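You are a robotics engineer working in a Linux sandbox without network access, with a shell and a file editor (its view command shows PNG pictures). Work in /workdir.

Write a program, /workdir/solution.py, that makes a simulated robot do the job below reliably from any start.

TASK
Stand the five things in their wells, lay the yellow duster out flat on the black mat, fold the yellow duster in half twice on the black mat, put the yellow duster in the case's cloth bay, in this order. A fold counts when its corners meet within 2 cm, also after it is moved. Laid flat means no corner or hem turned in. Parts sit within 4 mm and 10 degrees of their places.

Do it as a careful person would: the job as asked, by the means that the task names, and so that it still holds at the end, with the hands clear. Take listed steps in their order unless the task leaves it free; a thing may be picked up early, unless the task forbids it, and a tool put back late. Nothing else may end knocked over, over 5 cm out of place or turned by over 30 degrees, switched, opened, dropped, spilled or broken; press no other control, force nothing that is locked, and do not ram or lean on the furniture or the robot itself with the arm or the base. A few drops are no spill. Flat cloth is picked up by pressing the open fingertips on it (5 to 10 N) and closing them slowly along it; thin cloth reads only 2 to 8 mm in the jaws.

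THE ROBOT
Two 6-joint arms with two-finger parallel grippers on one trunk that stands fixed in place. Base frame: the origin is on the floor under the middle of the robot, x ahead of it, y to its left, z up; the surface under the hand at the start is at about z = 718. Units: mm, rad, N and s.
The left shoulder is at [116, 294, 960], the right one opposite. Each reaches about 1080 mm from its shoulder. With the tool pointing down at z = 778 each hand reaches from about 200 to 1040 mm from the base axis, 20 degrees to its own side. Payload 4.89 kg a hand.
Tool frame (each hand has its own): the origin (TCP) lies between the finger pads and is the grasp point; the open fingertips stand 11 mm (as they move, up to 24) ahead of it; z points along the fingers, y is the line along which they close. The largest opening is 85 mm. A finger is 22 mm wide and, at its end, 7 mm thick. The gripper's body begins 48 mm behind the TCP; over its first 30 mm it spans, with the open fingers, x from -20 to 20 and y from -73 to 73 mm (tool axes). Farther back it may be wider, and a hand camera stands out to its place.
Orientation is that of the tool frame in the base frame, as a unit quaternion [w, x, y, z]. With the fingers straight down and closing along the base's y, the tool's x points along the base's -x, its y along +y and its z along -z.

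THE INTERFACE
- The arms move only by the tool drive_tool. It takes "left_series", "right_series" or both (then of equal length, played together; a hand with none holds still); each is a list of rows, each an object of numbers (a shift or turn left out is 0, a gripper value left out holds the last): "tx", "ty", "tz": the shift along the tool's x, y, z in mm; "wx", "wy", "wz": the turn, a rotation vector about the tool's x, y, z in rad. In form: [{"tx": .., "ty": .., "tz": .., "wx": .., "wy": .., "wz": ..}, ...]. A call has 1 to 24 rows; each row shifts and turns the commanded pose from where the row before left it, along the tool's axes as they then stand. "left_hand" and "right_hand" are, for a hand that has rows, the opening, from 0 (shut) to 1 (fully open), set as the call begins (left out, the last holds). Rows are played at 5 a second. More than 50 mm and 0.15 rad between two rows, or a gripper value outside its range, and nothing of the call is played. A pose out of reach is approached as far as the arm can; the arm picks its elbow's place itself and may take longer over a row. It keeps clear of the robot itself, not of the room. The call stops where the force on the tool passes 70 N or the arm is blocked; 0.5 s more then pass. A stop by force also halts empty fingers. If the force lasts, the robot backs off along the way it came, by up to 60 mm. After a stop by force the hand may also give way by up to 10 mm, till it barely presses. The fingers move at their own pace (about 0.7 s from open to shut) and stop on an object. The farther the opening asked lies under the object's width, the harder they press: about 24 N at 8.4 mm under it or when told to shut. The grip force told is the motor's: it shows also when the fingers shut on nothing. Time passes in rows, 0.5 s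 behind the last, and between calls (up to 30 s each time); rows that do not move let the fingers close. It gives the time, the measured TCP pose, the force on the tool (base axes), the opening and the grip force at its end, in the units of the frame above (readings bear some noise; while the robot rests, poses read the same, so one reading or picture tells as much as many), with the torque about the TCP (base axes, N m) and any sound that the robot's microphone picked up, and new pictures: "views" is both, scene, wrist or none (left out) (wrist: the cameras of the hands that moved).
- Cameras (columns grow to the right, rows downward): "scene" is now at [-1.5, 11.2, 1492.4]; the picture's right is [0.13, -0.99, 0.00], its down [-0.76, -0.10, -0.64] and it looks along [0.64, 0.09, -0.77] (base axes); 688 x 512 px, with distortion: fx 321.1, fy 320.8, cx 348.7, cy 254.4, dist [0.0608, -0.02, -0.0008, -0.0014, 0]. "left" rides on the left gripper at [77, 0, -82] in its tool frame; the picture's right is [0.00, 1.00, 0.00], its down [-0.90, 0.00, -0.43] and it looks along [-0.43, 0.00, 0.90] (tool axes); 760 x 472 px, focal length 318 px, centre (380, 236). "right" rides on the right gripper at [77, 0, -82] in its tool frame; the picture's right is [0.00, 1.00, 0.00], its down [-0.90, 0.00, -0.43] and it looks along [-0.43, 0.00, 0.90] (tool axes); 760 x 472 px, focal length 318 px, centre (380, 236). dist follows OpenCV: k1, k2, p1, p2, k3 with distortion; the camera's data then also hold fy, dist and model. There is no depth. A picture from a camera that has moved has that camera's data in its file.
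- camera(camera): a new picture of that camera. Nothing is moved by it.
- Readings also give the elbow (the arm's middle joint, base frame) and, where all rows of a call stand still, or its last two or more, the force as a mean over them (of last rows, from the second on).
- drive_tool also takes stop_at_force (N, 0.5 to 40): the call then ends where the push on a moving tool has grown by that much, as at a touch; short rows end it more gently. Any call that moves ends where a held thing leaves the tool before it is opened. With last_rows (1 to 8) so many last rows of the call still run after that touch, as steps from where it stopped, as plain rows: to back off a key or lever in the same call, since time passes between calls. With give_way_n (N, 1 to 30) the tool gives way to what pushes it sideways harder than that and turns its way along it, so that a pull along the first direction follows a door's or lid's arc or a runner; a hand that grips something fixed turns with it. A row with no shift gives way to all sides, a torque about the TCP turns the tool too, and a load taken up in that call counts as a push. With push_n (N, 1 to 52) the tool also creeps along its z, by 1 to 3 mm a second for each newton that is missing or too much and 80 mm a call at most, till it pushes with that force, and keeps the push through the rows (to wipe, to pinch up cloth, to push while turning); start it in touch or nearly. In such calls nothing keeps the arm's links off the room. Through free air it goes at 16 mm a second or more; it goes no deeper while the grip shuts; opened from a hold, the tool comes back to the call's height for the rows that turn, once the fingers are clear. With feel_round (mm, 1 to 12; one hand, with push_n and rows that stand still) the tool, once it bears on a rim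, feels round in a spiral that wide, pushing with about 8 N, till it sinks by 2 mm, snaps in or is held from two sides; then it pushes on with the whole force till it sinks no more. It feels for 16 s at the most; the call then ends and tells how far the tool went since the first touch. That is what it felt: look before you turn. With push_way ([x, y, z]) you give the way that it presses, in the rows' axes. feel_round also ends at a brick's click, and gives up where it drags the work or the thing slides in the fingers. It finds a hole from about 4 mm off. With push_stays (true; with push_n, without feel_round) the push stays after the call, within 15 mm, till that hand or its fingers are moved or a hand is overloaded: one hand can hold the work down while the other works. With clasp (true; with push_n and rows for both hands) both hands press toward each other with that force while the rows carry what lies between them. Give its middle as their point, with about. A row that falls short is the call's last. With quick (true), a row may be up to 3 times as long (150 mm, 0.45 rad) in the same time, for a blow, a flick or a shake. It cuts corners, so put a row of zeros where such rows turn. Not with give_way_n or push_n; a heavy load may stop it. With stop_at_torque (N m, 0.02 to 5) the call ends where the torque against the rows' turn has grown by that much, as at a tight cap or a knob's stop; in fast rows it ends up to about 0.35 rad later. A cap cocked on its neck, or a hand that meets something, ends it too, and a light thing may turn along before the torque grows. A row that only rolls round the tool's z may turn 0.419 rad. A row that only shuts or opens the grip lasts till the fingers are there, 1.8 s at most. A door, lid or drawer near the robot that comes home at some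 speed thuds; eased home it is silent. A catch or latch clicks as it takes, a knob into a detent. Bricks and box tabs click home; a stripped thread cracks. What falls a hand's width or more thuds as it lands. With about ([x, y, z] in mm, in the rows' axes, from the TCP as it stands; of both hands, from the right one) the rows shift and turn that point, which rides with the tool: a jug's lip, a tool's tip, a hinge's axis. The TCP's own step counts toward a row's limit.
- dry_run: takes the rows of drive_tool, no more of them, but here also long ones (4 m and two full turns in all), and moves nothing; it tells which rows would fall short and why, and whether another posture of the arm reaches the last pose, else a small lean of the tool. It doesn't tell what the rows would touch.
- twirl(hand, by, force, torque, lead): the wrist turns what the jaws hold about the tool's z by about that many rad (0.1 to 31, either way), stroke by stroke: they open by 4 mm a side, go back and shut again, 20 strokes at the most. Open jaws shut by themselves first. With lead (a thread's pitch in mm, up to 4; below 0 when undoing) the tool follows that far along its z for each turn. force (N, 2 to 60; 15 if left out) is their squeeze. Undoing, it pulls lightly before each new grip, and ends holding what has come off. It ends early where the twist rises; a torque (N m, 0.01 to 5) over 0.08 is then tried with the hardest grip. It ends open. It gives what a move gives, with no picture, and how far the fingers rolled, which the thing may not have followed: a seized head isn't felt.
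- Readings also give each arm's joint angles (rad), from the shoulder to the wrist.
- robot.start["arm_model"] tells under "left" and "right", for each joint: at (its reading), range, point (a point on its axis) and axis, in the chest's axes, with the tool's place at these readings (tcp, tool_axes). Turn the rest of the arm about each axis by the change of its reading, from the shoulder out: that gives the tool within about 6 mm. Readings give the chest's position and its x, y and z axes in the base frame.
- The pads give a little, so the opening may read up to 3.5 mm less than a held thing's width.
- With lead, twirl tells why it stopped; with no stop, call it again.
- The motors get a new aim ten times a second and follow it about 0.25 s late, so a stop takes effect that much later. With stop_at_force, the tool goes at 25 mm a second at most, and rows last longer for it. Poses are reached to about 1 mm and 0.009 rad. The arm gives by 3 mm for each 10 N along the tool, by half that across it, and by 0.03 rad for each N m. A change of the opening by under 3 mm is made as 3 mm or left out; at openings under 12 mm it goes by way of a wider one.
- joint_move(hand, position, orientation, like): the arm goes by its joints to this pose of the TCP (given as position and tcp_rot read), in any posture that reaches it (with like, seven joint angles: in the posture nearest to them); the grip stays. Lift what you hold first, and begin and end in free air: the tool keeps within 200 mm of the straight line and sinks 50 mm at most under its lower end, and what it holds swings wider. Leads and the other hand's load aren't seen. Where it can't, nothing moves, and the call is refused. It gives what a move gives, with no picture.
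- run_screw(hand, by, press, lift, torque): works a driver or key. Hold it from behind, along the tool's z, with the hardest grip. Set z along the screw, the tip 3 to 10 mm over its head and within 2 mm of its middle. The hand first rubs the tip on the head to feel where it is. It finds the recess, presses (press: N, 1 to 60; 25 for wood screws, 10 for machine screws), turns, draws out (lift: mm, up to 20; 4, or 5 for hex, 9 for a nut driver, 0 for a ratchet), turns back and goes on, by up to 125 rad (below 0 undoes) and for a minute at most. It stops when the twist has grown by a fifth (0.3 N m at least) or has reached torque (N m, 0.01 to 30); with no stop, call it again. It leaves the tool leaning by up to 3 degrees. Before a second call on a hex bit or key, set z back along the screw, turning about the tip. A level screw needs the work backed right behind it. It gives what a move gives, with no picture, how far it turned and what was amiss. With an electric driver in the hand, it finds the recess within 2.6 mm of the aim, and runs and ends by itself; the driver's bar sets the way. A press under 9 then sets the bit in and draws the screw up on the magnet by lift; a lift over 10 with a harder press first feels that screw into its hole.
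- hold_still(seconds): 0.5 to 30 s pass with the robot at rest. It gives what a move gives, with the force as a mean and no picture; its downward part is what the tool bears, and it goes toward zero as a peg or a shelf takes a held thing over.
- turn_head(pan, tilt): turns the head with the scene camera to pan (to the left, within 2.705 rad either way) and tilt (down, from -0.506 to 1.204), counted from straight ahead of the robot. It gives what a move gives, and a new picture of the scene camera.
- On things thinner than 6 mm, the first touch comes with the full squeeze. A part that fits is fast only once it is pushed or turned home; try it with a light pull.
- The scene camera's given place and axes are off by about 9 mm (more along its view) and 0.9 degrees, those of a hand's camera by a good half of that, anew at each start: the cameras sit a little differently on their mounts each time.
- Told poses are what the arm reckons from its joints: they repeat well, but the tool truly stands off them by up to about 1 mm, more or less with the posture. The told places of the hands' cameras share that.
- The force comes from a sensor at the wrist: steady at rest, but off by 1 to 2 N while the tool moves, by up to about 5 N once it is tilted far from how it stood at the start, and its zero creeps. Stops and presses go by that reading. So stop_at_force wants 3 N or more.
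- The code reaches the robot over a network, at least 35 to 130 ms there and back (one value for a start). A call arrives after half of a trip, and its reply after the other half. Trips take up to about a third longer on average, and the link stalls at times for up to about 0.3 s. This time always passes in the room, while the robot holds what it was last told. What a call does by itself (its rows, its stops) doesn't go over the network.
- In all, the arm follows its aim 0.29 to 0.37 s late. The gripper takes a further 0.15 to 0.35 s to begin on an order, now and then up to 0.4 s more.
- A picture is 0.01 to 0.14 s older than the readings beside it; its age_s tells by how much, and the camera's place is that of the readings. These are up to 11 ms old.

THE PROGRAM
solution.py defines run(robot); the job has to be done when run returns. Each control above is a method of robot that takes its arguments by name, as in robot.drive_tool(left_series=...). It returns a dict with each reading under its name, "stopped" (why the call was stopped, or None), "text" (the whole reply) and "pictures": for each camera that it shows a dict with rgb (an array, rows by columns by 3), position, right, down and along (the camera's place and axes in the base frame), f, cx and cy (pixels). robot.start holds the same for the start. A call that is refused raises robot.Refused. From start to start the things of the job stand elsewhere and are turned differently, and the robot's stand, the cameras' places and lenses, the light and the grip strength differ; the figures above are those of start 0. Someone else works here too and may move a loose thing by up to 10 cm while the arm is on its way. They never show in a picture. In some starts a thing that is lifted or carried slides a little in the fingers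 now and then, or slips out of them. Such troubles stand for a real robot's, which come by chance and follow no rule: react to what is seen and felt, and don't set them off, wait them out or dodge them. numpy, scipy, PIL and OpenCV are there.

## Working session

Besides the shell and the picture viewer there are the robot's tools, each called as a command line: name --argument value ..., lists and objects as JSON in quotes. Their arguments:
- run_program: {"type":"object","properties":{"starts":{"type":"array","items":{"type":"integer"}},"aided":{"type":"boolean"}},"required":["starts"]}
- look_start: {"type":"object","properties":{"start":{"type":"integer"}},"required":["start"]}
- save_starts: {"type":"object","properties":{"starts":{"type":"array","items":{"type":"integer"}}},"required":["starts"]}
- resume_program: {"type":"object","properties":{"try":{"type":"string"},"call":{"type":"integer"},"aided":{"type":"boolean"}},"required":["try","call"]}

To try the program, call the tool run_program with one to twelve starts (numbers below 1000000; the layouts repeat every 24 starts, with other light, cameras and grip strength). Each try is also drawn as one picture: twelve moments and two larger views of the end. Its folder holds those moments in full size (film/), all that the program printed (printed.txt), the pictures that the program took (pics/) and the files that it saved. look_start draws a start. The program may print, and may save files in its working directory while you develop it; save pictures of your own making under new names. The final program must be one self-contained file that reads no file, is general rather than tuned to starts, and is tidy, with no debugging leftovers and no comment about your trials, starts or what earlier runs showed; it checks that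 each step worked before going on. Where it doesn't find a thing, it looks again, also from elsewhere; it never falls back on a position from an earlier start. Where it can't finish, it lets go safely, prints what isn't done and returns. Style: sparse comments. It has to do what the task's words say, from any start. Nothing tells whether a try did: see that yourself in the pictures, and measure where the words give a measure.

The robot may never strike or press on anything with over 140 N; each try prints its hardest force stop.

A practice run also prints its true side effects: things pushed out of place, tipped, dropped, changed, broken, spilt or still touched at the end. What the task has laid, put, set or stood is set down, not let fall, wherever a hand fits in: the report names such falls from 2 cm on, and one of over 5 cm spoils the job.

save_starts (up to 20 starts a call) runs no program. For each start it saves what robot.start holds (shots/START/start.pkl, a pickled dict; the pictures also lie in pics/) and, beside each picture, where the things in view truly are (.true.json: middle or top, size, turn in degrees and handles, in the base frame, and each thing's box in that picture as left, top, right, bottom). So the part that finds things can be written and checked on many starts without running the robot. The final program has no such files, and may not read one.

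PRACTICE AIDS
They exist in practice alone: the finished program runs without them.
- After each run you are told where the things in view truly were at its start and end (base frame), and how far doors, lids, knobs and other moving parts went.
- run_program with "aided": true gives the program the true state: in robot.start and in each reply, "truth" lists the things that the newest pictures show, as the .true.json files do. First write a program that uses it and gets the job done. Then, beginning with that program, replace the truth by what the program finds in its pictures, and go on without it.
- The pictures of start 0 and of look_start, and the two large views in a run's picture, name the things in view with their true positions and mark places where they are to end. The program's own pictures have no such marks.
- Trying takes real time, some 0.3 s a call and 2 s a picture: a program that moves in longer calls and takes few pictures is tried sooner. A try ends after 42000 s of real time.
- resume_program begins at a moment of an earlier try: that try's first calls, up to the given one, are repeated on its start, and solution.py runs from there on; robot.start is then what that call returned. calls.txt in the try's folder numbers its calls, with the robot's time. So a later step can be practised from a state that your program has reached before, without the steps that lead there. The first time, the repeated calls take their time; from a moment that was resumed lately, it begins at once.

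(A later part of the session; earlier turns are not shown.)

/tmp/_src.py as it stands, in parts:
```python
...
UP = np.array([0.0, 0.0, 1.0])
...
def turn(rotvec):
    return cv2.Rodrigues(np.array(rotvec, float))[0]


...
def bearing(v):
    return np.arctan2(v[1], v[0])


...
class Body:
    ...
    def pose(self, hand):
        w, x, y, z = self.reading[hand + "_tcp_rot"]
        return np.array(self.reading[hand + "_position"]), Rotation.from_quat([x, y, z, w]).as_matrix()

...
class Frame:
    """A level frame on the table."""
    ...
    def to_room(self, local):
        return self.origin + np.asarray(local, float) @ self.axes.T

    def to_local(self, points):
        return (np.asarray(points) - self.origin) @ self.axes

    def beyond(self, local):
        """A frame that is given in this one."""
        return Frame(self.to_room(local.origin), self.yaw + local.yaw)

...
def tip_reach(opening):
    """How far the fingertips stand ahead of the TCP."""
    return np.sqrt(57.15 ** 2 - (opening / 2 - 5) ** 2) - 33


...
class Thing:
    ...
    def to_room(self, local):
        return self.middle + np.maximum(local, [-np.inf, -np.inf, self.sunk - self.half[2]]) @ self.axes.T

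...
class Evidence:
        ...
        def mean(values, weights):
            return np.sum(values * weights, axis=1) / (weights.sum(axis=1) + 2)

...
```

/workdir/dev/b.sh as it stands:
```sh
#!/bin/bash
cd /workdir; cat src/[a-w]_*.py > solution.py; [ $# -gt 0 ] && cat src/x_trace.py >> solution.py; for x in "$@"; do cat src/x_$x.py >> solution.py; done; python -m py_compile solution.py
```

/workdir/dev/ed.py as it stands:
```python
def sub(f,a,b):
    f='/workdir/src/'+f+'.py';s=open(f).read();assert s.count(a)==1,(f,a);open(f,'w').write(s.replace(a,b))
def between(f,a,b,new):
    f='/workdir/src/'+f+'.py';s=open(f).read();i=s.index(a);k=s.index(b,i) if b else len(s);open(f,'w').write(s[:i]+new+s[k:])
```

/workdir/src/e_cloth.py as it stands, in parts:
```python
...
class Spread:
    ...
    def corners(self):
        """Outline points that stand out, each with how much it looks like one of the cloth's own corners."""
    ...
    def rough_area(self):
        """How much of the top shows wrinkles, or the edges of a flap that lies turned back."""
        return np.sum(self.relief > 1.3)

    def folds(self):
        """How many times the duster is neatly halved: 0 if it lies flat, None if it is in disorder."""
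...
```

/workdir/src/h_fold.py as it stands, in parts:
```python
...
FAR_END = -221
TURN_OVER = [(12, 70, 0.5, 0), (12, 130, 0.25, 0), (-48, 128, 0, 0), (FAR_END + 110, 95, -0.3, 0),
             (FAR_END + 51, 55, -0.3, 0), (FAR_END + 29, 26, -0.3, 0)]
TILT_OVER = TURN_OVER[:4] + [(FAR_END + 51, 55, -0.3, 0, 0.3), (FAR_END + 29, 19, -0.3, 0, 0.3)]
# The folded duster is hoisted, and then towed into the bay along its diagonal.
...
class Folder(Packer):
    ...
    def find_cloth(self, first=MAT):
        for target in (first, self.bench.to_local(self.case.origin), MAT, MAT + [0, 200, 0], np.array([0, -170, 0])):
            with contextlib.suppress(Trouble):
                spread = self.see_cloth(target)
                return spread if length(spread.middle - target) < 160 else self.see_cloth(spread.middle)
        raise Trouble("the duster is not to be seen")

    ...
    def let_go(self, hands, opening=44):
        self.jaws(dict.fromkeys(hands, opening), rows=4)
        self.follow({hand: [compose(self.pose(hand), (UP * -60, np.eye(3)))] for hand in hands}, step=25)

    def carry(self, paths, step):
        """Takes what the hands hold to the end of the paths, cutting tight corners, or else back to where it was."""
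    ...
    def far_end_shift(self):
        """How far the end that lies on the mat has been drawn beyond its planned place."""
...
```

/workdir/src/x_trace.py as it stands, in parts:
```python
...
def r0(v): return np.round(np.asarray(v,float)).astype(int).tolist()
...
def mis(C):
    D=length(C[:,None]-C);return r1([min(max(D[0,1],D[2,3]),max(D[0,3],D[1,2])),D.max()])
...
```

```bash
cd /workdir && ls -t runs | head -20; for d in $(ls -t runs | head -14); do echo "== $d"; head -c 600 runs/$d/printed.txt 2>/dev/null; done; ls dev/exp* ; cat src/x_common.py
```

```text
132_start5066
131_start4037
130_start4037
129_start4037
129_start4039
129_start4034
129_start4038
129_start4043
129_start4036
129_start4032
129_start4041
129_start4033
129_start4040
129_start4035
129_start4042
128_start5066
127_start5066
126_start5066
125_start5066
124_start5066
== 132_start5066
117_start5066 0
would shake
True cloth 1 0 area 1.021 stray 4.7 [317,319,316,317] ([[-154,159,13],[-148,-149,13],[167,-146,11],[160,165,12]],1.0,17,[311.4,443.3])
pat
pat
cloth 2 0 area 1.021 stray 4.5 [317,319,316,317] ([[-154,159,13],[-148,-149,12],[167,-146,11],[160,165,12]],1.0,17,[311.4,443.3])
pinch [('l',[-133,6,26],2.5),('r',[143,8,26],2.5)]
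fold fold
cloth 3 1 area 0.519 stray 4.5 [158,322,161,319] ([[42,-161,1],[43,-153,13],[42,160,13],[40,157,1]],0.52,19,[14.8,321.2])
cloth 4 None area 0.448 stray 3.2 [275,159,277,160] ([[-6,-258,-28],[-27,-268,23],[-9,41,13],[-10,39,1]],0.51,23,[55== 131_start4037
129_start4037 ('n',[(-111,95,-.3,.15),(-170,55,-.3,.3),(-192,20,-.3,.3)])
[[-236, -68, 7], [-224, -74, 4], [-229, -71, 2], [-218, -68, 7]] [14.2, 18.4] top 41 3464 None
[59, 27, 0]
[[-236, -68, 6], [-224, -74, 4], [-229, -71, 2], [-221, -57, 7]] [17.5, 19.1] top 34 3533 None
== 130_start4037
129_start4037 ('o',[(-111,95,-.3,0),(-170,55,-.3,0),(-192,26,-.3,0)])
[[-237, -74, 8], [-224, -74, 4], [-229, -71, 2], [-223, -72, 7]] [14.0, 14.5] top 27 1890 2
[68, -17, 0]
[[-237, -74, 7], [-223, -74, 4], [-229, -71, 2], [-222, -72, 7]] [13.8, 15.0] top 28 1118 2
== 129_start4037
, line 1986, in fold_and_stow
    self.pat(corner, unit(corner - spread.middle))
    ~~~~~~~~^^^^^^^^^^^^^^^^^^^^^^^^^^^^^^^^^^^^^^
  File "solution.py", line 2064, in g
    after(r,*a);return r
    ~~~~~^^^^^^
TypeError: trace_cloth.<locals>.<lambda>() takes 2 positional arguments but 3 were given

== 129_start4039
, in settle
    self.pat(corner.to_room([-2, 0, 3]), heading(DIAGONAL))
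    ~~~~~~~~^^^^^^^^^^^^^^^^^^^^^^^^^^^^^^^^^^^^^^^^^^^^^^^
  File "solution.py", line 2064, in g
    after(r,*a);return r
    ~~~~~^^^^^^
TypeError: trace_cloth.<locals>.<lambda>() takes 2 positional arguments but 3 were given

== 129_start4034
, in settle
    self.pat(corner.to_room([-2, 0, 3]), heading(DIAGONAL))
    ~~~~~~~~^^^^^^^^^^^^^^^^^^^^^^^^^^^^^^^^^^^^^^^^^^^^^^^
  File "solution.py", line 2064, in g
    after(r,*a);return r
    ~~~~~^^^^^^
TypeError: trace_cloth.<locals>.<lambda>() takes 2 positional arguments but 3 were given

== 129_start4038
, in settle
    self.pat(corner.to_room([-2, 0, 3]), heading(DIAGONAL))
    ~~~~~~~~^^^^^^^^^^^^^^^^^^^^^^^^^^^^^^^^^^^^^^^^^^^^^^^
  File "solution.py", line 2064, in g
    after(r,*a);return r
    ~~~~~^^^^^^
TypeError: trace_cloth.<locals>.<lambda>() takes 2 positional arguments but 3 were given

== 129_start4043
, in settle
    self.pat(corner.to_room([-2, 0, 3]), heading(DIAGONAL))
    ~~~~~~~~^^^^^^^^^^^^^^^^^^^^^^^^^^^^^^^^^^^^^^^^^^^^^^^
  File "solution.py", line 2064, in g
    after(r,*a);return r
    ~~~~~^^^^^^
TypeError: trace_cloth.<locals>.<lambda>() takes 2 positional arguments but 3 were given

== 129_start4036
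, line 1986, in fold_and_stow
    self.pat(corner, unit(corner - spread.middle))
    ~~~~~~~~^^^^^^^^^^^^^^^^^^^^^^^^^^^^^^^^^^^^^^
  File "solution.py", line 2064, in g
    after(r,*a);return r
    ~~~~~^^^^^^
TypeError: trace_cloth.<locals>.<lambda>() takes 2 positional arguments but 3 were given

== 129_start4032
, in settle
    self.pat(corner.to_room([-2, 0, 3]), heading(DIAGONAL))
    ~~~~~~~~^^^^^^^^^^^^^^^^^^^^^^^^^^^^^^^^^^^^^^^^^^^^^^^
  File "solution.py", line 2064, in g
    after(r,*a);return r
    ~~~~~^^^^^^
TypeError: trace_cloth.<locals>.<lambda>() takes 2 positional arguments but 3 were given

== 129_start4041
, in settle
    self.pat(corner.to_room([-2, 0, 3]), heading(DIAGONAL))
    ~~~~~~~~^^^^^^^^^^^^^^^^^^^^^^^^^^^^^^^^^^^^^^^^^^^^^^^
  File "solution.py", line 2064, in g
    after(r,*a);return r
    ~~~~~^^^^^^
TypeError: trace_cloth.<locals>.<lambda>() takes 2 positional arguments but 3 were given

== 129_start4033
, line 1986, in fold_and_stow
    self.pat(corner, unit(corner - spread.middle))
    ~~~~~~~~^^^^^^^^^^^^^^^^^^^^^^^^^^^^^^^^^^^^^^
  File "solution.py", line 2064, in g
    after(r,*a);return r
    ~~~~~^^^^^^
TypeError: trace_cloth.<locals>.<lambda>() takes 2 positional arguments but 3 were given

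== 129_start4040
, line 1986, in fold_and_stow
    self.pat(corner, unit(corner - spread.middle))
    ~~~~~~~~^^^^^^^^^^^^^^^^^^^^^^^^^^^^^^^^^^^^^^
  File "solution.py", line 2064, in g
    after(r,*a);return r
    ~~~~~^^^^^^
TypeError: trace_cloth.<locals>.<lambda>() takes 2 positional arguments but 3 were given

== 129_start4035
, line 1986, in fold_and_stow
    self.pat(corner, unit(corner - spread.middle))
    ~~~~~~~~^^^^^^^^^^^^^^^^^^^^^^^^^^^^^^^^^^^^^^
  File "solution.py", line 2064, in g
    after(r,*a);return r
    ~~~~~^^^^^^
TypeError: trace_cloth.<locals>.<lambda>() takes 2 positional arguments but 3 were given

dev/exp.py

import pickle,time
class X:
    def __init__(s,robot):
        if 'arm_model' not in robot.start: print('no model');robot.start['arm_model']=pickle.load(open('/workdir/shots/0/start.pkl','rb'))['arm_model']
        s.robot=robot;s.b=Body(robot);s.T0=time.time();s.T={}
    def say(s,tag):
        r=s.b.reading
        print(tag,r['time_s'],round(time.time()-s.T0),*[(r[h+'_position'],r[h+'_force'],r[h+'_width']) for h in HANDS],(r['stopped'] or '')[:90])
    def look(s,c):
        r=s.robot.camera(camera=c)
        for t in r['truth']: s.T[t['name']]=t
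        d=[t for t in r['truth'] if t['name']=='yellow duster']
        if d: print('   ',d[0]['own_corners'],d[0]['lies_open'],d[0]['top_z'],{k:v for k,v in d[0].items() if k not in('own_corners','lies_open','top_z','name','centre','corners','box')});return np.array(d[0]['own_corners'])
    def frame(s):
        m=s.T["case's cloth bay"];a=np.radians(m['yaw']);s.ex=heading(a);s.ey=heading(a+np.pi/2);s.z=m['top'][2]-17
        s.bay=at_height(m['top'],s.z);s.mat=s.bay+365*s.ex-32*s.ey
    def M(s,x,y,z=0): return s.mat+x*s.ex+y*s.ey+z*UP
    def pinch(s,h,p,R,w=40,n=6):
        b=s.b
        b.move(h,at_height(p,s.z+70),R,grip=w)
        b.move(h,at_height(p,s.z+34),R)
        b.move(h,at_height(p,s.z+10),R,stop_at_force=4)
        b.jaws({h:0},rows=6,push_n=n);s.say('pinch '+h)
        b.move(h,at_height(p,s.z+32),R)
    def pinch2(s,T,w=40,n=6):
        b=s.b
        for hh,kw in ((70,dict(grip={h:w for h in T})),(33,{})):
            b.follow({h:[(at_height(p,s.z+hh),R)] for h,(p,R) in T.items()},**kw)
        b.follow({h:[(at_height(p,s.z+26),R)] for h,(p,R) in T.items()})
        b.jaws({h:w for h in T},rows=3,push_n=n);s.say('press')
        b.jaws({h:0 for h in T},rows=5,push_n=n);s.say('pinch')
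    def over(s):
        b=s.b
        b.follow({'left':[(np.array([500,400,1000.]),facing(0))],'right':[(s.M(45,0,400),facing(bearing(-s.ex)))]})
        return s.look('right')
    def L(s,c='right',tag=''):
        import io,contextlib
        with contextlib.redirect_stdout(io.StringIO()): C=s.look(c)
        if not hasattr(s,'mat'): s.frame()
        if C is None: return
        d=s.T['yellow duster']
        print(tag,((C-s.mat)@np.c_[s.ex,s.ey,UP]).round().astype(int).tolist(),d['lies_open'],d['top_z']-s.z,[(((s.b.pose(h)[0]-s.mat)@np.c_[s.ex,s.ey,UP]).round().astype(int).tolist(),s.b.width(h)) for h in HANDS],(s.b.reading['stopped'] or '')[:150])
        return C
    def say(s,t): pass
    def carry(s,off,R,pts,**kw):
        return s.b.follow({h:[(p+off[h],R[h]) for p in pts] for h in off},**kw)
```

```bash
cd /workdir && cat src/x_trace.py; for d in 124 125 126 127 128; do cat runs/${d}_start5066/printed.txt | head -5; done; ls runs/117_start5066 runs/123_start5066; tail -c 900 runs/132_start5066/printed.txt
```

```text
import pickle,time,traceback
NAMES={'cleaner':'gloss cleaner bottle','oil':'string oil bottle','tuner':'pocket tuner','tin':'fret paste tin','slide':'brass slide'}
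def r1(v): return np.round(np.asarray(v,float),1).tolist()
def r0(v): return np.round(np.asarray(v,float)).astype(int).tolist()
class Rec:
    def __init__(s,r): s.r=r;s.log=[];s.T={};s.bal=[];s.n=0;s.f=open('trace.txt','w');s.t0=time.time()
    def __getattr__(s,k): return getattr(s.r,k)
    def say(s,*a): print(s.n,'t%.0f/%.0f'%(s.w.reading['time_s'],time.time()-s.t0),*a,file=s.f,flush=True)
    def camera(s,**k):
        r=s.r.camera(**k);s.n+=1;s.log.append({**s.w.reading,**r,'n':s.n})
        for t in r.get('truth',[]): s.T[t['name']]=t
        return r
    def drive_tool(s,**k):
        r=s.r.drive_tool(**k);s.n+=1
        if r['stopped'] or 'feel_round' in k: s.say('   STOP',('feel ' if 'feel_round' in k else '')+(r['stopped'] or 'none')[11:70],r1(np.subtract(r['left_position'],s.w.reading['left_position'])),r['left_force'],r['right_force'])
        elif 'short' in r['text']: s.say('   SHORT',[l for l in r['text'].split('\n') if 'short' in l][0][:250])
        return r
    def save(s):
        w=s.w;pickle.dump(dict(log=s.log,mount=w.mount,bench=(w.bench.origin,w.bench.yaw),white=w.white,hand=w.hand,start={k:v for k,v in s.r.start.items()}),open('log2.pkl','wb'))
def trace(w,name,after):
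    f=getattr(w,name)
    def g(*a,**k):
        try: r=f(*a,**k)
        except Trouble as e: w.robot.say('TROUBLE in',name,e);raise
        after(r,*a);return r
    setattr(w,name,g)
def trace_pack(w):
    R=w.robot
    def err(t): return r1((t.middle-R.T[NAMES[t.name]]['centre'])@w.bench.axes) if NAMES[t.name] in R.T else ''
    trace(w,'well_in',lambda r,*a:R.say('well',r1(w.bench.to_local(r.middle)[:2]-WELLS[r.name][:2]),r1(np.degrees(w.case.yaw-w.bench.yaw))))
    trace(w,'find',lambda r,v,n,*a:R.say('found',n,round(r[0],2),*(r0(w.bench.to_local(r[1].middle)),'tilt',r0(np.degrees(np.arccos(min(1,r[1].axes[2,2])))),'err',err(r[1]),r[1].sunk) if r[1] else ()))
    trace(w,'pick',lambda r,n,pose,o,wd:R.say('picked',n,'lean',r0(np.degrees(np.arccos(-pose[1][2,2]))),'open',o,w.width(w.hand),'held',r1(r.middle),r1(np.degrees(r.axes[:2,2]))))
    trace(w,'in_hand',lambda r,*a:R.say('in_hand',r1(r[0].middle),r1(np.degrees(r[0].axes[:2,2])),'err',err(r[0].moved(*r[1].tool)),R.T.get(NAMES[r[0].name],{}).get('tilt')))
    trace(w,'lower',lambda r,pose,*a:R.say('lowered',r,r1((w.pose(w.hand)[0]-pose[0])@w.bench.axes)))
def mis(C):
    D=length(C[:,None]-C);return r1([min(max(D[0,1],D[2,3]),max(D[0,3],D[1,2])),D.max()])
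def trace_cloth(w):
    R=w.robot;R.k=0;w.chosen=None
    def seen(S,*a):
        d=R.T.get('yellow duster');R.k+=1
        for r in R.log: r.setdefault('k',R.k)
        R.say('cloth',R.k,S.folds(),'area %.3f stray %.1f'%(S.share,S.square()[1]),r0(length(S.square()[0]-np.roll(S.square()[0],1,0))),d and (r0(w.bench.to_local(d['own_corners'])-MAT),d['lies_open'],r0(d['top_z']-w.bench.origin[2]),mis(np.array(d['own_corners']))))
    for r in R.log: r['k']=0
    trace(w,'see_cloth',seen)
    def pinched(r,P,*a): R.say('pinch',[(h[0],r0(w.bench.to_local(w.pose(h)[0])-MAT),w.width(h)) for h in P])
    jw=w.jaws
    def jaws(o,rows=1,**k):
        r=jw(o,rows,**k)
        if rows==5 and 'push_n' in k: pinched(0,o)
        return r
    w.jaws=jaws
    def clamped(P,*a): pinched(0,[w.hand]);R.say('carry splay',round(np.degrees(w.track.yaw)),r0(np.degrees(np.arcsin(P[0][1][:,2]@w.bench.axes@w.track.axes[:,1]))))
    trace(w,'clamp',clamped)
    trace(w,'far_end_shift',lambda r:R.say('carry aimed',r1(r@w.bench.axes@w.track.axes[:,0]),'yellow duster' in R.T and r0(w.track.to_local(w.bench.to_local(R.T['yellow duster']['own_corners'])))))
    for n in('send',): trace(w,n,lambda *a:0)
    trace(w,'shake_out',lambda r,*a:R.say('draw',round(np.degrees(bearing(w.gathered))),1));trace(w,'pat',lambda *a:R.say('pat'));[trace(w,n,lambda r,S,*a,n=n:R.say('fold',n,*a)) for n in('fold','fold_again','stow')]
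    trace(w,'carry',lambda r,P,*a:R.say('carry',[(h[0],r0(w.bench.to_local(w.pose(h)[0])-MAT),r0(max(np.degrees(np.arccos(min(1,-q[2,2]))) for p,q in P[h]))) for h in P]))
def boot(robot,run):
    D=pickle.load(open('/workdir/runs/%s/log2.pkl'%run,'rb'))
    robot.start.setdefault('arm_model',D['start']['arm_model'])
    R=Rec(robot);w=R.w=Folder(R);w.mount=D['mount'];w.bench=w.case=Frame(*D['bench']);w.white=D['white'];w.hand=D['hand'];w.idle=HANDS[w.hand=='left']
    return R,w
def tc(w): return w.bench.to_local(w.robot.T['yellow duster']['own_corners'])*[1,1,0]
def closeups(w):
    def more(S,*a):
        if S.share<.56 and S.square()[1]<12 and (S.folds() or not on_mat(S.middle)):
            w.robot.k+=.5;[w.look_from(w.hand,S.middle,230 if S.share<.4 else 300,np.pi/2+yaw,0.15) for yaw in(-2,0,2)*bool(on_mat(S.middle))*(S.share<.4)]
            if not on_mat(S.middle): c=max(S.square()[0],key=lambda c:c[0]-c[1]);[w.look_from(w.hand,c+[-15,15,20],170,np.radians(yaw),.42) for yaw in(90,135,180)]
            for r in w.robot.log: r.setdefault('k',w.robot.k)
            w.robot.k=int(w.robot.k)
    trace(w,'see_cloth',more)
117_start5066 {'a':[(-111,95,-.3,20),(-165,55,-.3,40),(-185,24,-.3,40),(-192,22,-.3,0)],'b':[(-111,95,-.3,15),(-168,55,-.3,28),(-188,24,-.3,28),(-192,20,-.3,0)]}
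[-49.78670052  18.10282946 124.29083031]
a [[-170, 123, 73], [-193, 88, 33]] [[-194, 124, 41], [-208, 97, 3]] [[-215, 78, 44], [-223, 59, 8]] [[-234, 51, 19], [-234, 59, 1]]
b [[-175, 111, 73], [-193, 77, 34]] [[-201, 111, 41], [-207, 79, 2]] [[-213, 79, 43], [-224, 62, 4]] [[-237, 52, 14], [-237, 53, 1]]
END [[-225, 89, 26], [-226, 81, 1], [-237, 54, 10], [-237, 53, 1]] [26.2, 44.8]
117_start5066 {'y':[(-111,95,-.3,0,-.5),(-170,55,-.3,0,-.5),(-192,26,-.3,0,-.5)],'t':[(-111,95,-.3,0,0,.35),(-170,55,-.3,0,0,.35),(-192,26,-.3,0,0,.35)],'u':[(-111,95,-.3,0,0,-.3),(-170,55,-.3,0,0,-.3),(-192,26,-.3,0,0,-.3)],'h':[(-111,95,-.3,0),(-170,55,-.3,0),(-184,42,-.3,0)]}
[-49.71167117  18.03671898 124.39083031]
y [[-140, 65, 76], [-202, 50, 41]] [[-160, 62, 50], [-216, 47, 7]] [[-225, 88, 7], [-223, 85, 1]]
t [[-154, 58, 90], [-200, 47, 39]] [[-195, 71, 65], [-216, 48, 9]] [[-225, 87, 11], [-224, 85, 1]]
u [[-164, 83, 53], [-210, 53, 32]] [[-169, 70, 40], [-224, 65, 6]] [[-225, 87, 11], [-224, 85, 1]]
117_start5066 {'u':[(-111,95,-.3,0,0,-.15),(-170,55,-.3,0,0,-.3),(-192,18,-.3,0,0,-.3)]}
[-49.71167117  18.03671898 124.39083031]
u [[-161, 84, 53], [-212, 61, 35]] [[-179, 71, 42], [-224, 74, 12]] [[-223, 88, 8], [-223, 85, 1]]
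END [[-217, 77, 34], [-221, 78, 13], [-223, 88, 8], [-223, 85, 1]] [21.5, 34.5]
117_start5066 {'l':[(-111,95,-.3,0),(-170,55,-.3,0),(-190,12,-.2,0)]}
[-49.71167117  18.03671898 124.39083031]
l [[-156, 77, 75], [-206, 56, 37]] [[-163, 57, 41], [-217, 62, 4]] [[-225, 87, 11], [-224, 85, 1]]
END [[-202, 67, 49], [-219, 69, 4], [-225, 87, 10], [-224, 85, 1]] [48.0, 55.6]
117_start5066 {'k':[(-111,95,0,0),(-170,55,.3,0),(-190,14,.3,0),(-192,14,-.3,0)]}
[-49.71167117  18.03671898 124.39083031]
k [[-135, 55, 47], [-208, 57, 53]] [[-165, 69, 30], [-211, 44, 4]] [[-172, 66, 43], [-207, 43, 4]] [[-218, 90, 6], [-218, 87, 1]]
END [[-206, 69, 48], [-208, 45, 4], [-218, 91, 7], [-217, 88, 1]] [50.2, 51.6]
runs/117_start5066:
calls.txt
film.png
log2.pkl
printed.txt
solution.py

runs/123_start5066:
calls.txt
film
film.png
log2.pkl
pics
printed.txt
solution.py
trace.txt
117_start5066 0
would shake
True cloth 1 0 area 1.021 stray 4.7 [317,319,316,317] ([[-154,159,13],[-148,-149,13],[167,-146,11],[160,165,12]],1.0,17,[311.4,443.3])
pat
pat
cloth 2 0 area 1.021 stray 4.5 [317,319,316,317] ([[-154,159,13],[-148,-149,12],[167,-146,11],[160,165,12]],1.0,17,[311.4,443.3])
pinch [('l',[-133,6,26],2.5),('r',[143,8,26],2.5)]
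fold fold
cloth 3 1 area 0.519 stray 4.5 [158,322,161,319] ([[42,-161,1],[43,-153,13],[42,160,13],[40,157,1]],0.52,19,[14.8,321.2])
cloth 4 None area 0.448 stray 3.2 [275,159,277,160] ([[-6,-258,-28],[-27,-268,23],[-9,41,13],[-10,39,1]],0.51,23,[55.9,309.2])
pinch [('l',[-72,-272,20],3.2)]
carry splay -89 11
carry aimed 6.5 [[-10,52,128],[-86,29,126],[-211,79,13],[-209,79,1]]
fold fold_again
cloth 5 None area 0.264 stray 4.6 [162,161,161,161] ([[-26,-117,7],[-13,-34,11],[-4,-32,10],[-6,-34,1]],0.27,32,[83.3,87.7])
```

```bash
cd /workdir && cp dev/exp.py dev/exp_full.py && cat > dev/exp.py <<'E'
h=w.hand;p,rot=w.pose(h);tip=w.bench.to_local(p+rot[:,2]*tip_reach(0));yy=rot[:,1]@w.bench.axes
C=corners(w);far=C[np.argsort(C[:,2])[:2]].mean(0)
sg=np.sign(yy@(tip-far));yaw=bearing(yy*sg);T=Frame(tip*[1,1,0],yaw);side=np.sign(T.to_local(far)[1])
T=Frame(T.to_room([48,-13*side,0]),yaw);w.track=T;F=w.bench.beyond(T)
rel=F.axes.T@rot
shift=2*w.far_end_shift()+5*side*F.axes[:,1]
tag,rows=args[:2];P=[(p+shift,rot)]
for x,z,l,t,*e in rows:
    r=F.axes@turn([0,l,0])@turn([-t*side,0,0])@rel
    if e[1:]: r=turn(UP*e[1]*side)@r
    P.append((F.to_room([x,side*(13+(e[0] if e else 0)),z])-r[:,2]*tip_reach(0)+shift,r))
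w.carry({h:P},20)
print(r0(T.to_local(corners(w))))
w.let_go([h]);S=w.find_cloth();d=R.T['yellow duster'];C=w.bench.to_local(d['own_corners'])
print(r0(T.to_local(C)),mis(C),'top',r0(d['top_z']-w.bench.origin[2]),S.rough_area(),S.folds())
E
dev/b.sh h z; cat > dev/which <<'E'
117_start5066 ('a',[(-111,95,-.5,0),(-170,55,-.7,.3),(-192,19,-.7,.3)])
117_start5066 ('b',[(-111,95,-.5,.15),(-175,55,-.7,.3),(-200,30,-.7,.3),(-192,16,-.5,.3)])
117_start5066 ('c',[(-111,100,-.3,.15),(-190,70,-.4,.3),(-215,45,-.5,.3),(-192,18,-.3,.3)])
E
```

```text
(no output)
```

resume_program --try "123_start5066" --call 421 --aided true

```text
start 5066: the program ran to its end; ended at 1104 s after 17 calls; force stops 0; side effects: none; picture: runs/133_start5066/film.png
truly, at the start (base frame, mm): brass slide middle [891.0, 712.0, 769.0], turned -7.0 degrees; fret paste tin middle [745.0, 631.0, 755.0], turned 176.0 degrees; pocket tuner middle [695.0, 530.0, 762.0], turned 135.0 degrees; gloss cleaner bottle middle [848.0, 615.0, 782.0], turned 31.0 degrees; string oil bottle middle [640.0, 504.0, 773.0], turned 66.0 degrees; yellow duster middle [562.0, 132.0, 747.0], its own corners [[488.0, 71.0, 728.0], [568.0, 127.0, 730.0], [678.0, 170.0, 728.0], [555.0, 33.0, 728.0]], 30% lying open; black mat top [541.0, 158.0, 727.0], turned 41.0 degrees; case's cloth bay top [836.0, 375.0, 744.0], turned -139.0 degrees; coiled lead middle [794.0, -272.0, 1137.0], turned -49.0 degrees; coiled lead middle [795.0, -138.0, 1287.0], turned -139.0 degrees
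truly, at the end (base frame, mm): brass slide middle [937.0, 479.0, 781.0], turned -32.0 degrees; fret paste tin middle [990.0, 526.0, 771.0], turned 84.0 degrees; pocket tuner middle [923.0, 556.0, 774.0], turned 42.0 degrees; gloss cleaner bottle middle [1042.0, 470.0, 794.0], turned 22.0 degrees; string oil bottle middle [991.0, 424.0, 785.0], turned 46.0 degrees; yellow duster middle [538.0, 279.0, 732.0], its own corners [[532.0, 197.0, 775.0], [543.0, 196.0, 731.0], [531.0, 172.0, 736.0], [532.0, 174.0, 728.0]], 27% lying open; black mat top [541.0, 158.0, 727.0], turned 41.0 degrees; case's cloth bay top [836.0, 375.0, 744.0], turned -139.0 degrees; coiled lead middle [795.0, -138.0, 1287.0], turned -139.0 degrees; coiled lead middle [794.0, -272.0, 1137.0], turned -49.0 degrees
117_start5066 ('a',[(-111,95,-.5,0),(-170,55,-.7,.3),(-192,19,-.7,.3)])
[[-172, 54, 52], [-212, 57, 4], [-223, 82, 11], [-222, 80, 1]]
[[-209, 65, 48], [-217, 57, 4], [-228, 82, 9], [-227, 80, 1]] [45.4, 52.3] top 48 1415 2
```

resume_program --try "123_start5066" --call 421 --aided true

```text
start 5066: the program ran to its end; ended at 1105 s after 17 calls; force stops 0; side effects: none; picture: runs/134_start5066/film.png
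truly, at the start (base frame, mm): brass slide middle [891.0, 712.0, 769.0], turned -7.0 degrees; fret paste tin middle [745.0, 631.0, 755.0], turned 176.0 degrees; pocket tuner middle [695.0, 530.0, 762.0], turned 135.0 degrees; gloss cleaner bottle middle [848.0, 615.0, 782.0], turned 31.0 degrees; string oil bottle middle [640.0, 504.0, 773.0], turned 66.0 degrees; yellow duster middle [562.0, 132.0, 747.0], its own corners [[488.0, 71.0, 728.0], [568.0, 127.0, 730.0], [678.0, 170.0, 728.0], [555.0, 33.0, 728.0]], 30% lying open; black mat top [541.0, 158.0, 727.0], turned 41.0 degrees; case's cloth bay top [836.0, 375.0, 744.0], turned -139.0 degrees; coiled lead middle [794.0, -272.0, 1137.0], turned -49.0 degrees; coiled lead middle [795.0, -138.0, 1287.0], turned -139.0 degrees
truly, at the end (base frame, mm): brass slide middle [937.0, 479.0, 781.0], turned -32.0 degrees; fret paste tin middle [990.0, 526.0, 771.0], turned 84.0 degrees; pocket tuner middle [923.0, 556.0, 774.0], turned 42.0 degrees; gloss cleaner bottle middle [1042.0, 470.0, 794.0], turned 22.0 degrees; string oil bottle middle [991.0, 424.0, 785.0], turned 46.0 degrees; yellow duster middle [537.0, 281.0, 732.0], its own corners [[536.0, 196.0, 770.0], [532.0, 189.0, 732.0], [527.0, 175.0, 731.0], [529.0, 178.0, 728.0]], 27% lying open; black mat top [541.0, 158.0, 727.0], turned 41.0 degrees; case's cloth bay top [836.0, 375.0, 744.0], turned -139.0 degrees; coiled lead middle [795.0, -138.0, 1287.0], turned -139.0 degrees; coiled lead middle [794.0, -272.0, 1137.0], turned -49.0 degrees
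117_start5066 ('b',[(-111,95,-.5,.15),(-175,55,-.7,.3),(-200,30,-.7,.3),(-192,16,-.5,.3)])
[[-174, 59, 45], [-219, 63, 8], [-223, 82, 10], [-222, 80, 1]]
[[-213, 62, 43], [-215, 70, 5], [-223, 83, 4], [-222, 80, 1]] [38.8, 46.2] top 43 1349 2
```

resume_program --try "123_start5066" --call 421 --aided true

```text
start 5066: the program ran to its end; ended at 1105 s after 17 calls; force stops 0; side effects: none; picture: runs/135_start5066/film.png
truly, at the start (base frame, mm): brass slide middle [891.0, 712.0, 769.0], turned -7.0 degrees; fret paste tin middle [745.0, 631.0, 755.0], turned 176.0 degrees; pocket tuner middle [695.0, 530.0, 762.0], turned 135.0 degrees; gloss cleaner bottle middle [848.0, 615.0, 782.0], turned 31.0 degrees; string oil bottle middle [640.0, 504.0, 773.0], turned 66.0 degrees; yellow duster middle [562.0, 132.0, 747.0], its own corners [[488.0, 71.0, 728.0], [568.0, 127.0, 730.0], [678.0, 170.0, 728.0], [555.0, 33.0, 728.0]], 30% lying open; black mat top [541.0, 158.0, 727.0], turned 41.0 degrees; case's cloth bay top [836.0, 375.0, 744.0], turned -139.0 degrees; coiled lead middle [794.0, -272.0, 1137.0], turned -49.0 degrees; coiled lead middle [795.0, -138.0, 1287.0], turned -139.0 degrees
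truly, at the end (base frame, mm): brass slide middle [937.0, 479.0, 781.0], turned -32.0 degrees; fret paste tin middle [990.0, 526.0, 771.0], turned 84.0 degrees; pocket tuner middle [923.0, 556.0, 774.0], turned 42.0 degrees; gloss cleaner bottle middle [1042.0, 470.0, 794.0], turned 22.0 degrees; string oil bottle middle [991.0, 424.0, 785.0], turned 46.0 degrees; yellow duster middle [546.0, 272.0, 732.0], its own corners [[547.0, 173.0, 765.0], [558.0, 167.0, 732.0], [527.0, 176.0, 735.0], [529.0, 179.0, 728.0]], 28% lying open; black mat top [541.0, 158.0, 727.0], turned 41.0 degrees; case's cloth bay top [836.0, 375.0, 744.0], turned -139.0 degrees; coiled lead middle [795.0, -138.0, 1287.0], turned -139.0 degrees; coiled lead middle [794.0, -272.0, 1137.0], turned -49.0 degrees
117_start5066 ('c',[(-111,100,-.3,.15),(-190,70,-.4,.3),(-215,45,-.5,.3),(-192,18,-.3,.3)])
[[-161, 46, 20], [-237, 32, 12], [-222, 80, 11], [-221, 79, 1]]
[[-237, 69, 38], [-249, 65, 5], [-222, 82, 8], [-221, 79, 1]] [35.3, 41.6] top 38 1418 None
```

```bash
cd /workdir && cp dev/exp.py dev/exp_top.py && cp dev/exp_full.py dev/exp.py && python - <<'E'
exec(open('dev/ed.py').read())
sub('h_fold',"TILT_OVER = TURN_OVER[:4] + [(FAR_END + 51, 55, -0.3, 0, 0.3), (FAR_END + 29, 19, -0.3, 0, 0.3)]",
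"""TILT_OVER = TURN_OVER[:3] + [(FAR_END + 110, 95, -0.4, 0, 0.15), (FAR_END + 46, 55, -0.5, 0, 0.3),
                             (FAR_END + 21, 30, -0.5, 0, 0.3), (FAR_END + 29, 17, -0.4, 0, 0.3)]""")
E
dev/b.sh h z; echo "117_start5066 0" > dev/which
```

```text
(no output)
```

resume_program --try "117_start5066" --call 360 --aided true

```text
start 5066: the program ran to its end; ended at 1279 s after 149 calls; force stops 0; side effects: none; picture: runs/136_start5066/film.png
truly, at the start (base frame, mm): brass slide middle [891.0, 712.0, 769.0], turned -7.0 degrees; fret paste tin middle [745.0, 631.0, 755.0], turned 176.0 degrees; pocket tuner middle [695.0, 530.0, 762.0], turned 135.0 degrees; gloss cleaner bottle middle [848.0, 615.0, 782.0], turned 31.0 degrees; string oil bottle middle [640.0, 504.0, 773.0], turned 66.0 degrees; yellow duster middle [562.0, 132.0, 747.0], its own corners [[488.0, 71.0, 728.0], [568.0, 127.0, 730.0], [678.0, 170.0, 728.0], [555.0, 33.0, 728.0]], 30% lying open; black mat top [541.0, 158.0, 727.0], turned 41.0 degrees; case's cloth bay top [836.0, 375.0, 744.0], turned -139.0 degrees; coiled lead middle [794.0, -272.0, 1137.0], turned -49.0 degrees; coiled lead middle [795.0, -138.0, 1287.0], turned -139.0 degrees
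truly, at the end (base frame, mm): brass slide middle [937.0, 479.0, 781.0], turned -32.0 degrees; fret paste tin middle [990.0, 526.0, 771.0], turned 84.0 degrees; pocket tuner middle [923.0, 556.0, 774.0], turned 42.0 degrees; gloss cleaner bottle middle [1042.0, 470.0, 794.0], turned 22.0 degrees; string oil bottle middle [991.0, 424.0, 785.0], turned 46.0 degrees; yellow duster middle [827.0, 374.0, 747.0], its own corners [[730.0, 383.0, 759.0], [726.0, 377.0, 755.0], [724.0, 383.0, 747.0], [728.0, 386.0, 745.0]], 27% lying open; black mat top [541.0, 158.0, 727.0], turned 41.0 degrees; case's cloth bay top [836.0, 375.0, 744.0], turned -139.0 degrees; care case job board middle [850.0, 465.0, 733.0], turned -139.0 degrees; care case middle [889.0, 421.0, 755.0], turned -139.0 degrees; coiled lead middle [794.0, -272.0, 1137.0], turned -49.0 degrees
117_start5066 0
True cloth 1 0 area 1.021 stray 4.7 [317,319,316,317] ([[-154,159,13],[-148,-149,13],[167,-146,11],[160,165,12]],1.0,17,[311.4,443.3])
pat
pat
cloth 2 0 area 1.021 stray 5.0 [317,319,316,317] ([[-154,159,13],[-148,-149,12],[167,-146,11],[160,165,12]],1.0,17,[311.4,443.3])
pinch [('l',[-132,6,26],2.5),('r',[144,8,26],2.5)]
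fold fold
cloth 3 1 area 0.521 stray 3.9 [159,322,160,320] ([[45,-163,1],[44,-154,14],[45,158,13],[45,156,1]],0.53,19,[15.9,321.9])
cloth 4 None area 0.448 stray 3.1 [159,278,159,277] ([[-7,-258,-28],[-23,-270,22],[-10,43,13],[-9,39,1]],0.51,22,[53.6,313.0])
pinch [('l',[-75,-271,21],2.8)]
carry splay -90 11
carry aimed -2.5 [[-5,39,128],[-82,45,131],[-221,79,13],[-220,79,1]]
fold fold_again
cloth 5 2 area 0.265 stray 6.0 [160,165,159,162] ([[-11,-31,16],[-7,-23,14],[-2,-25,3],[-5,-25,1]],0.27,23,[9.4,17.3])
cloth 6 None area 0.232 stray 19.1 [173,140,141,176] ([[258,-67,1],[261,-60,-7],[256,-65,-18],[237,-63,-30]],0.27,15,[22.8,38.0])
pinch [('l',[246,-60,22],5.2)]
carry splay -1 -11
fold stow
cloth 7 2 area 0.254 stray 4.6 [159,157,158,159] ([[-291,-44,32],[-284,-42,28],[-286,-48,20],[-291,-48,19]],0.27,34,[8.2,13.5])
pat
gap 15.3
```

```bash
cd /workdir && dev/b.sh && awk 'length>120' solution.py; grep -c "pickle\|/workdir" solution.py; cp solution.py dev/solution_137.py; cp -r src dev/src_137
```

```text
0
```

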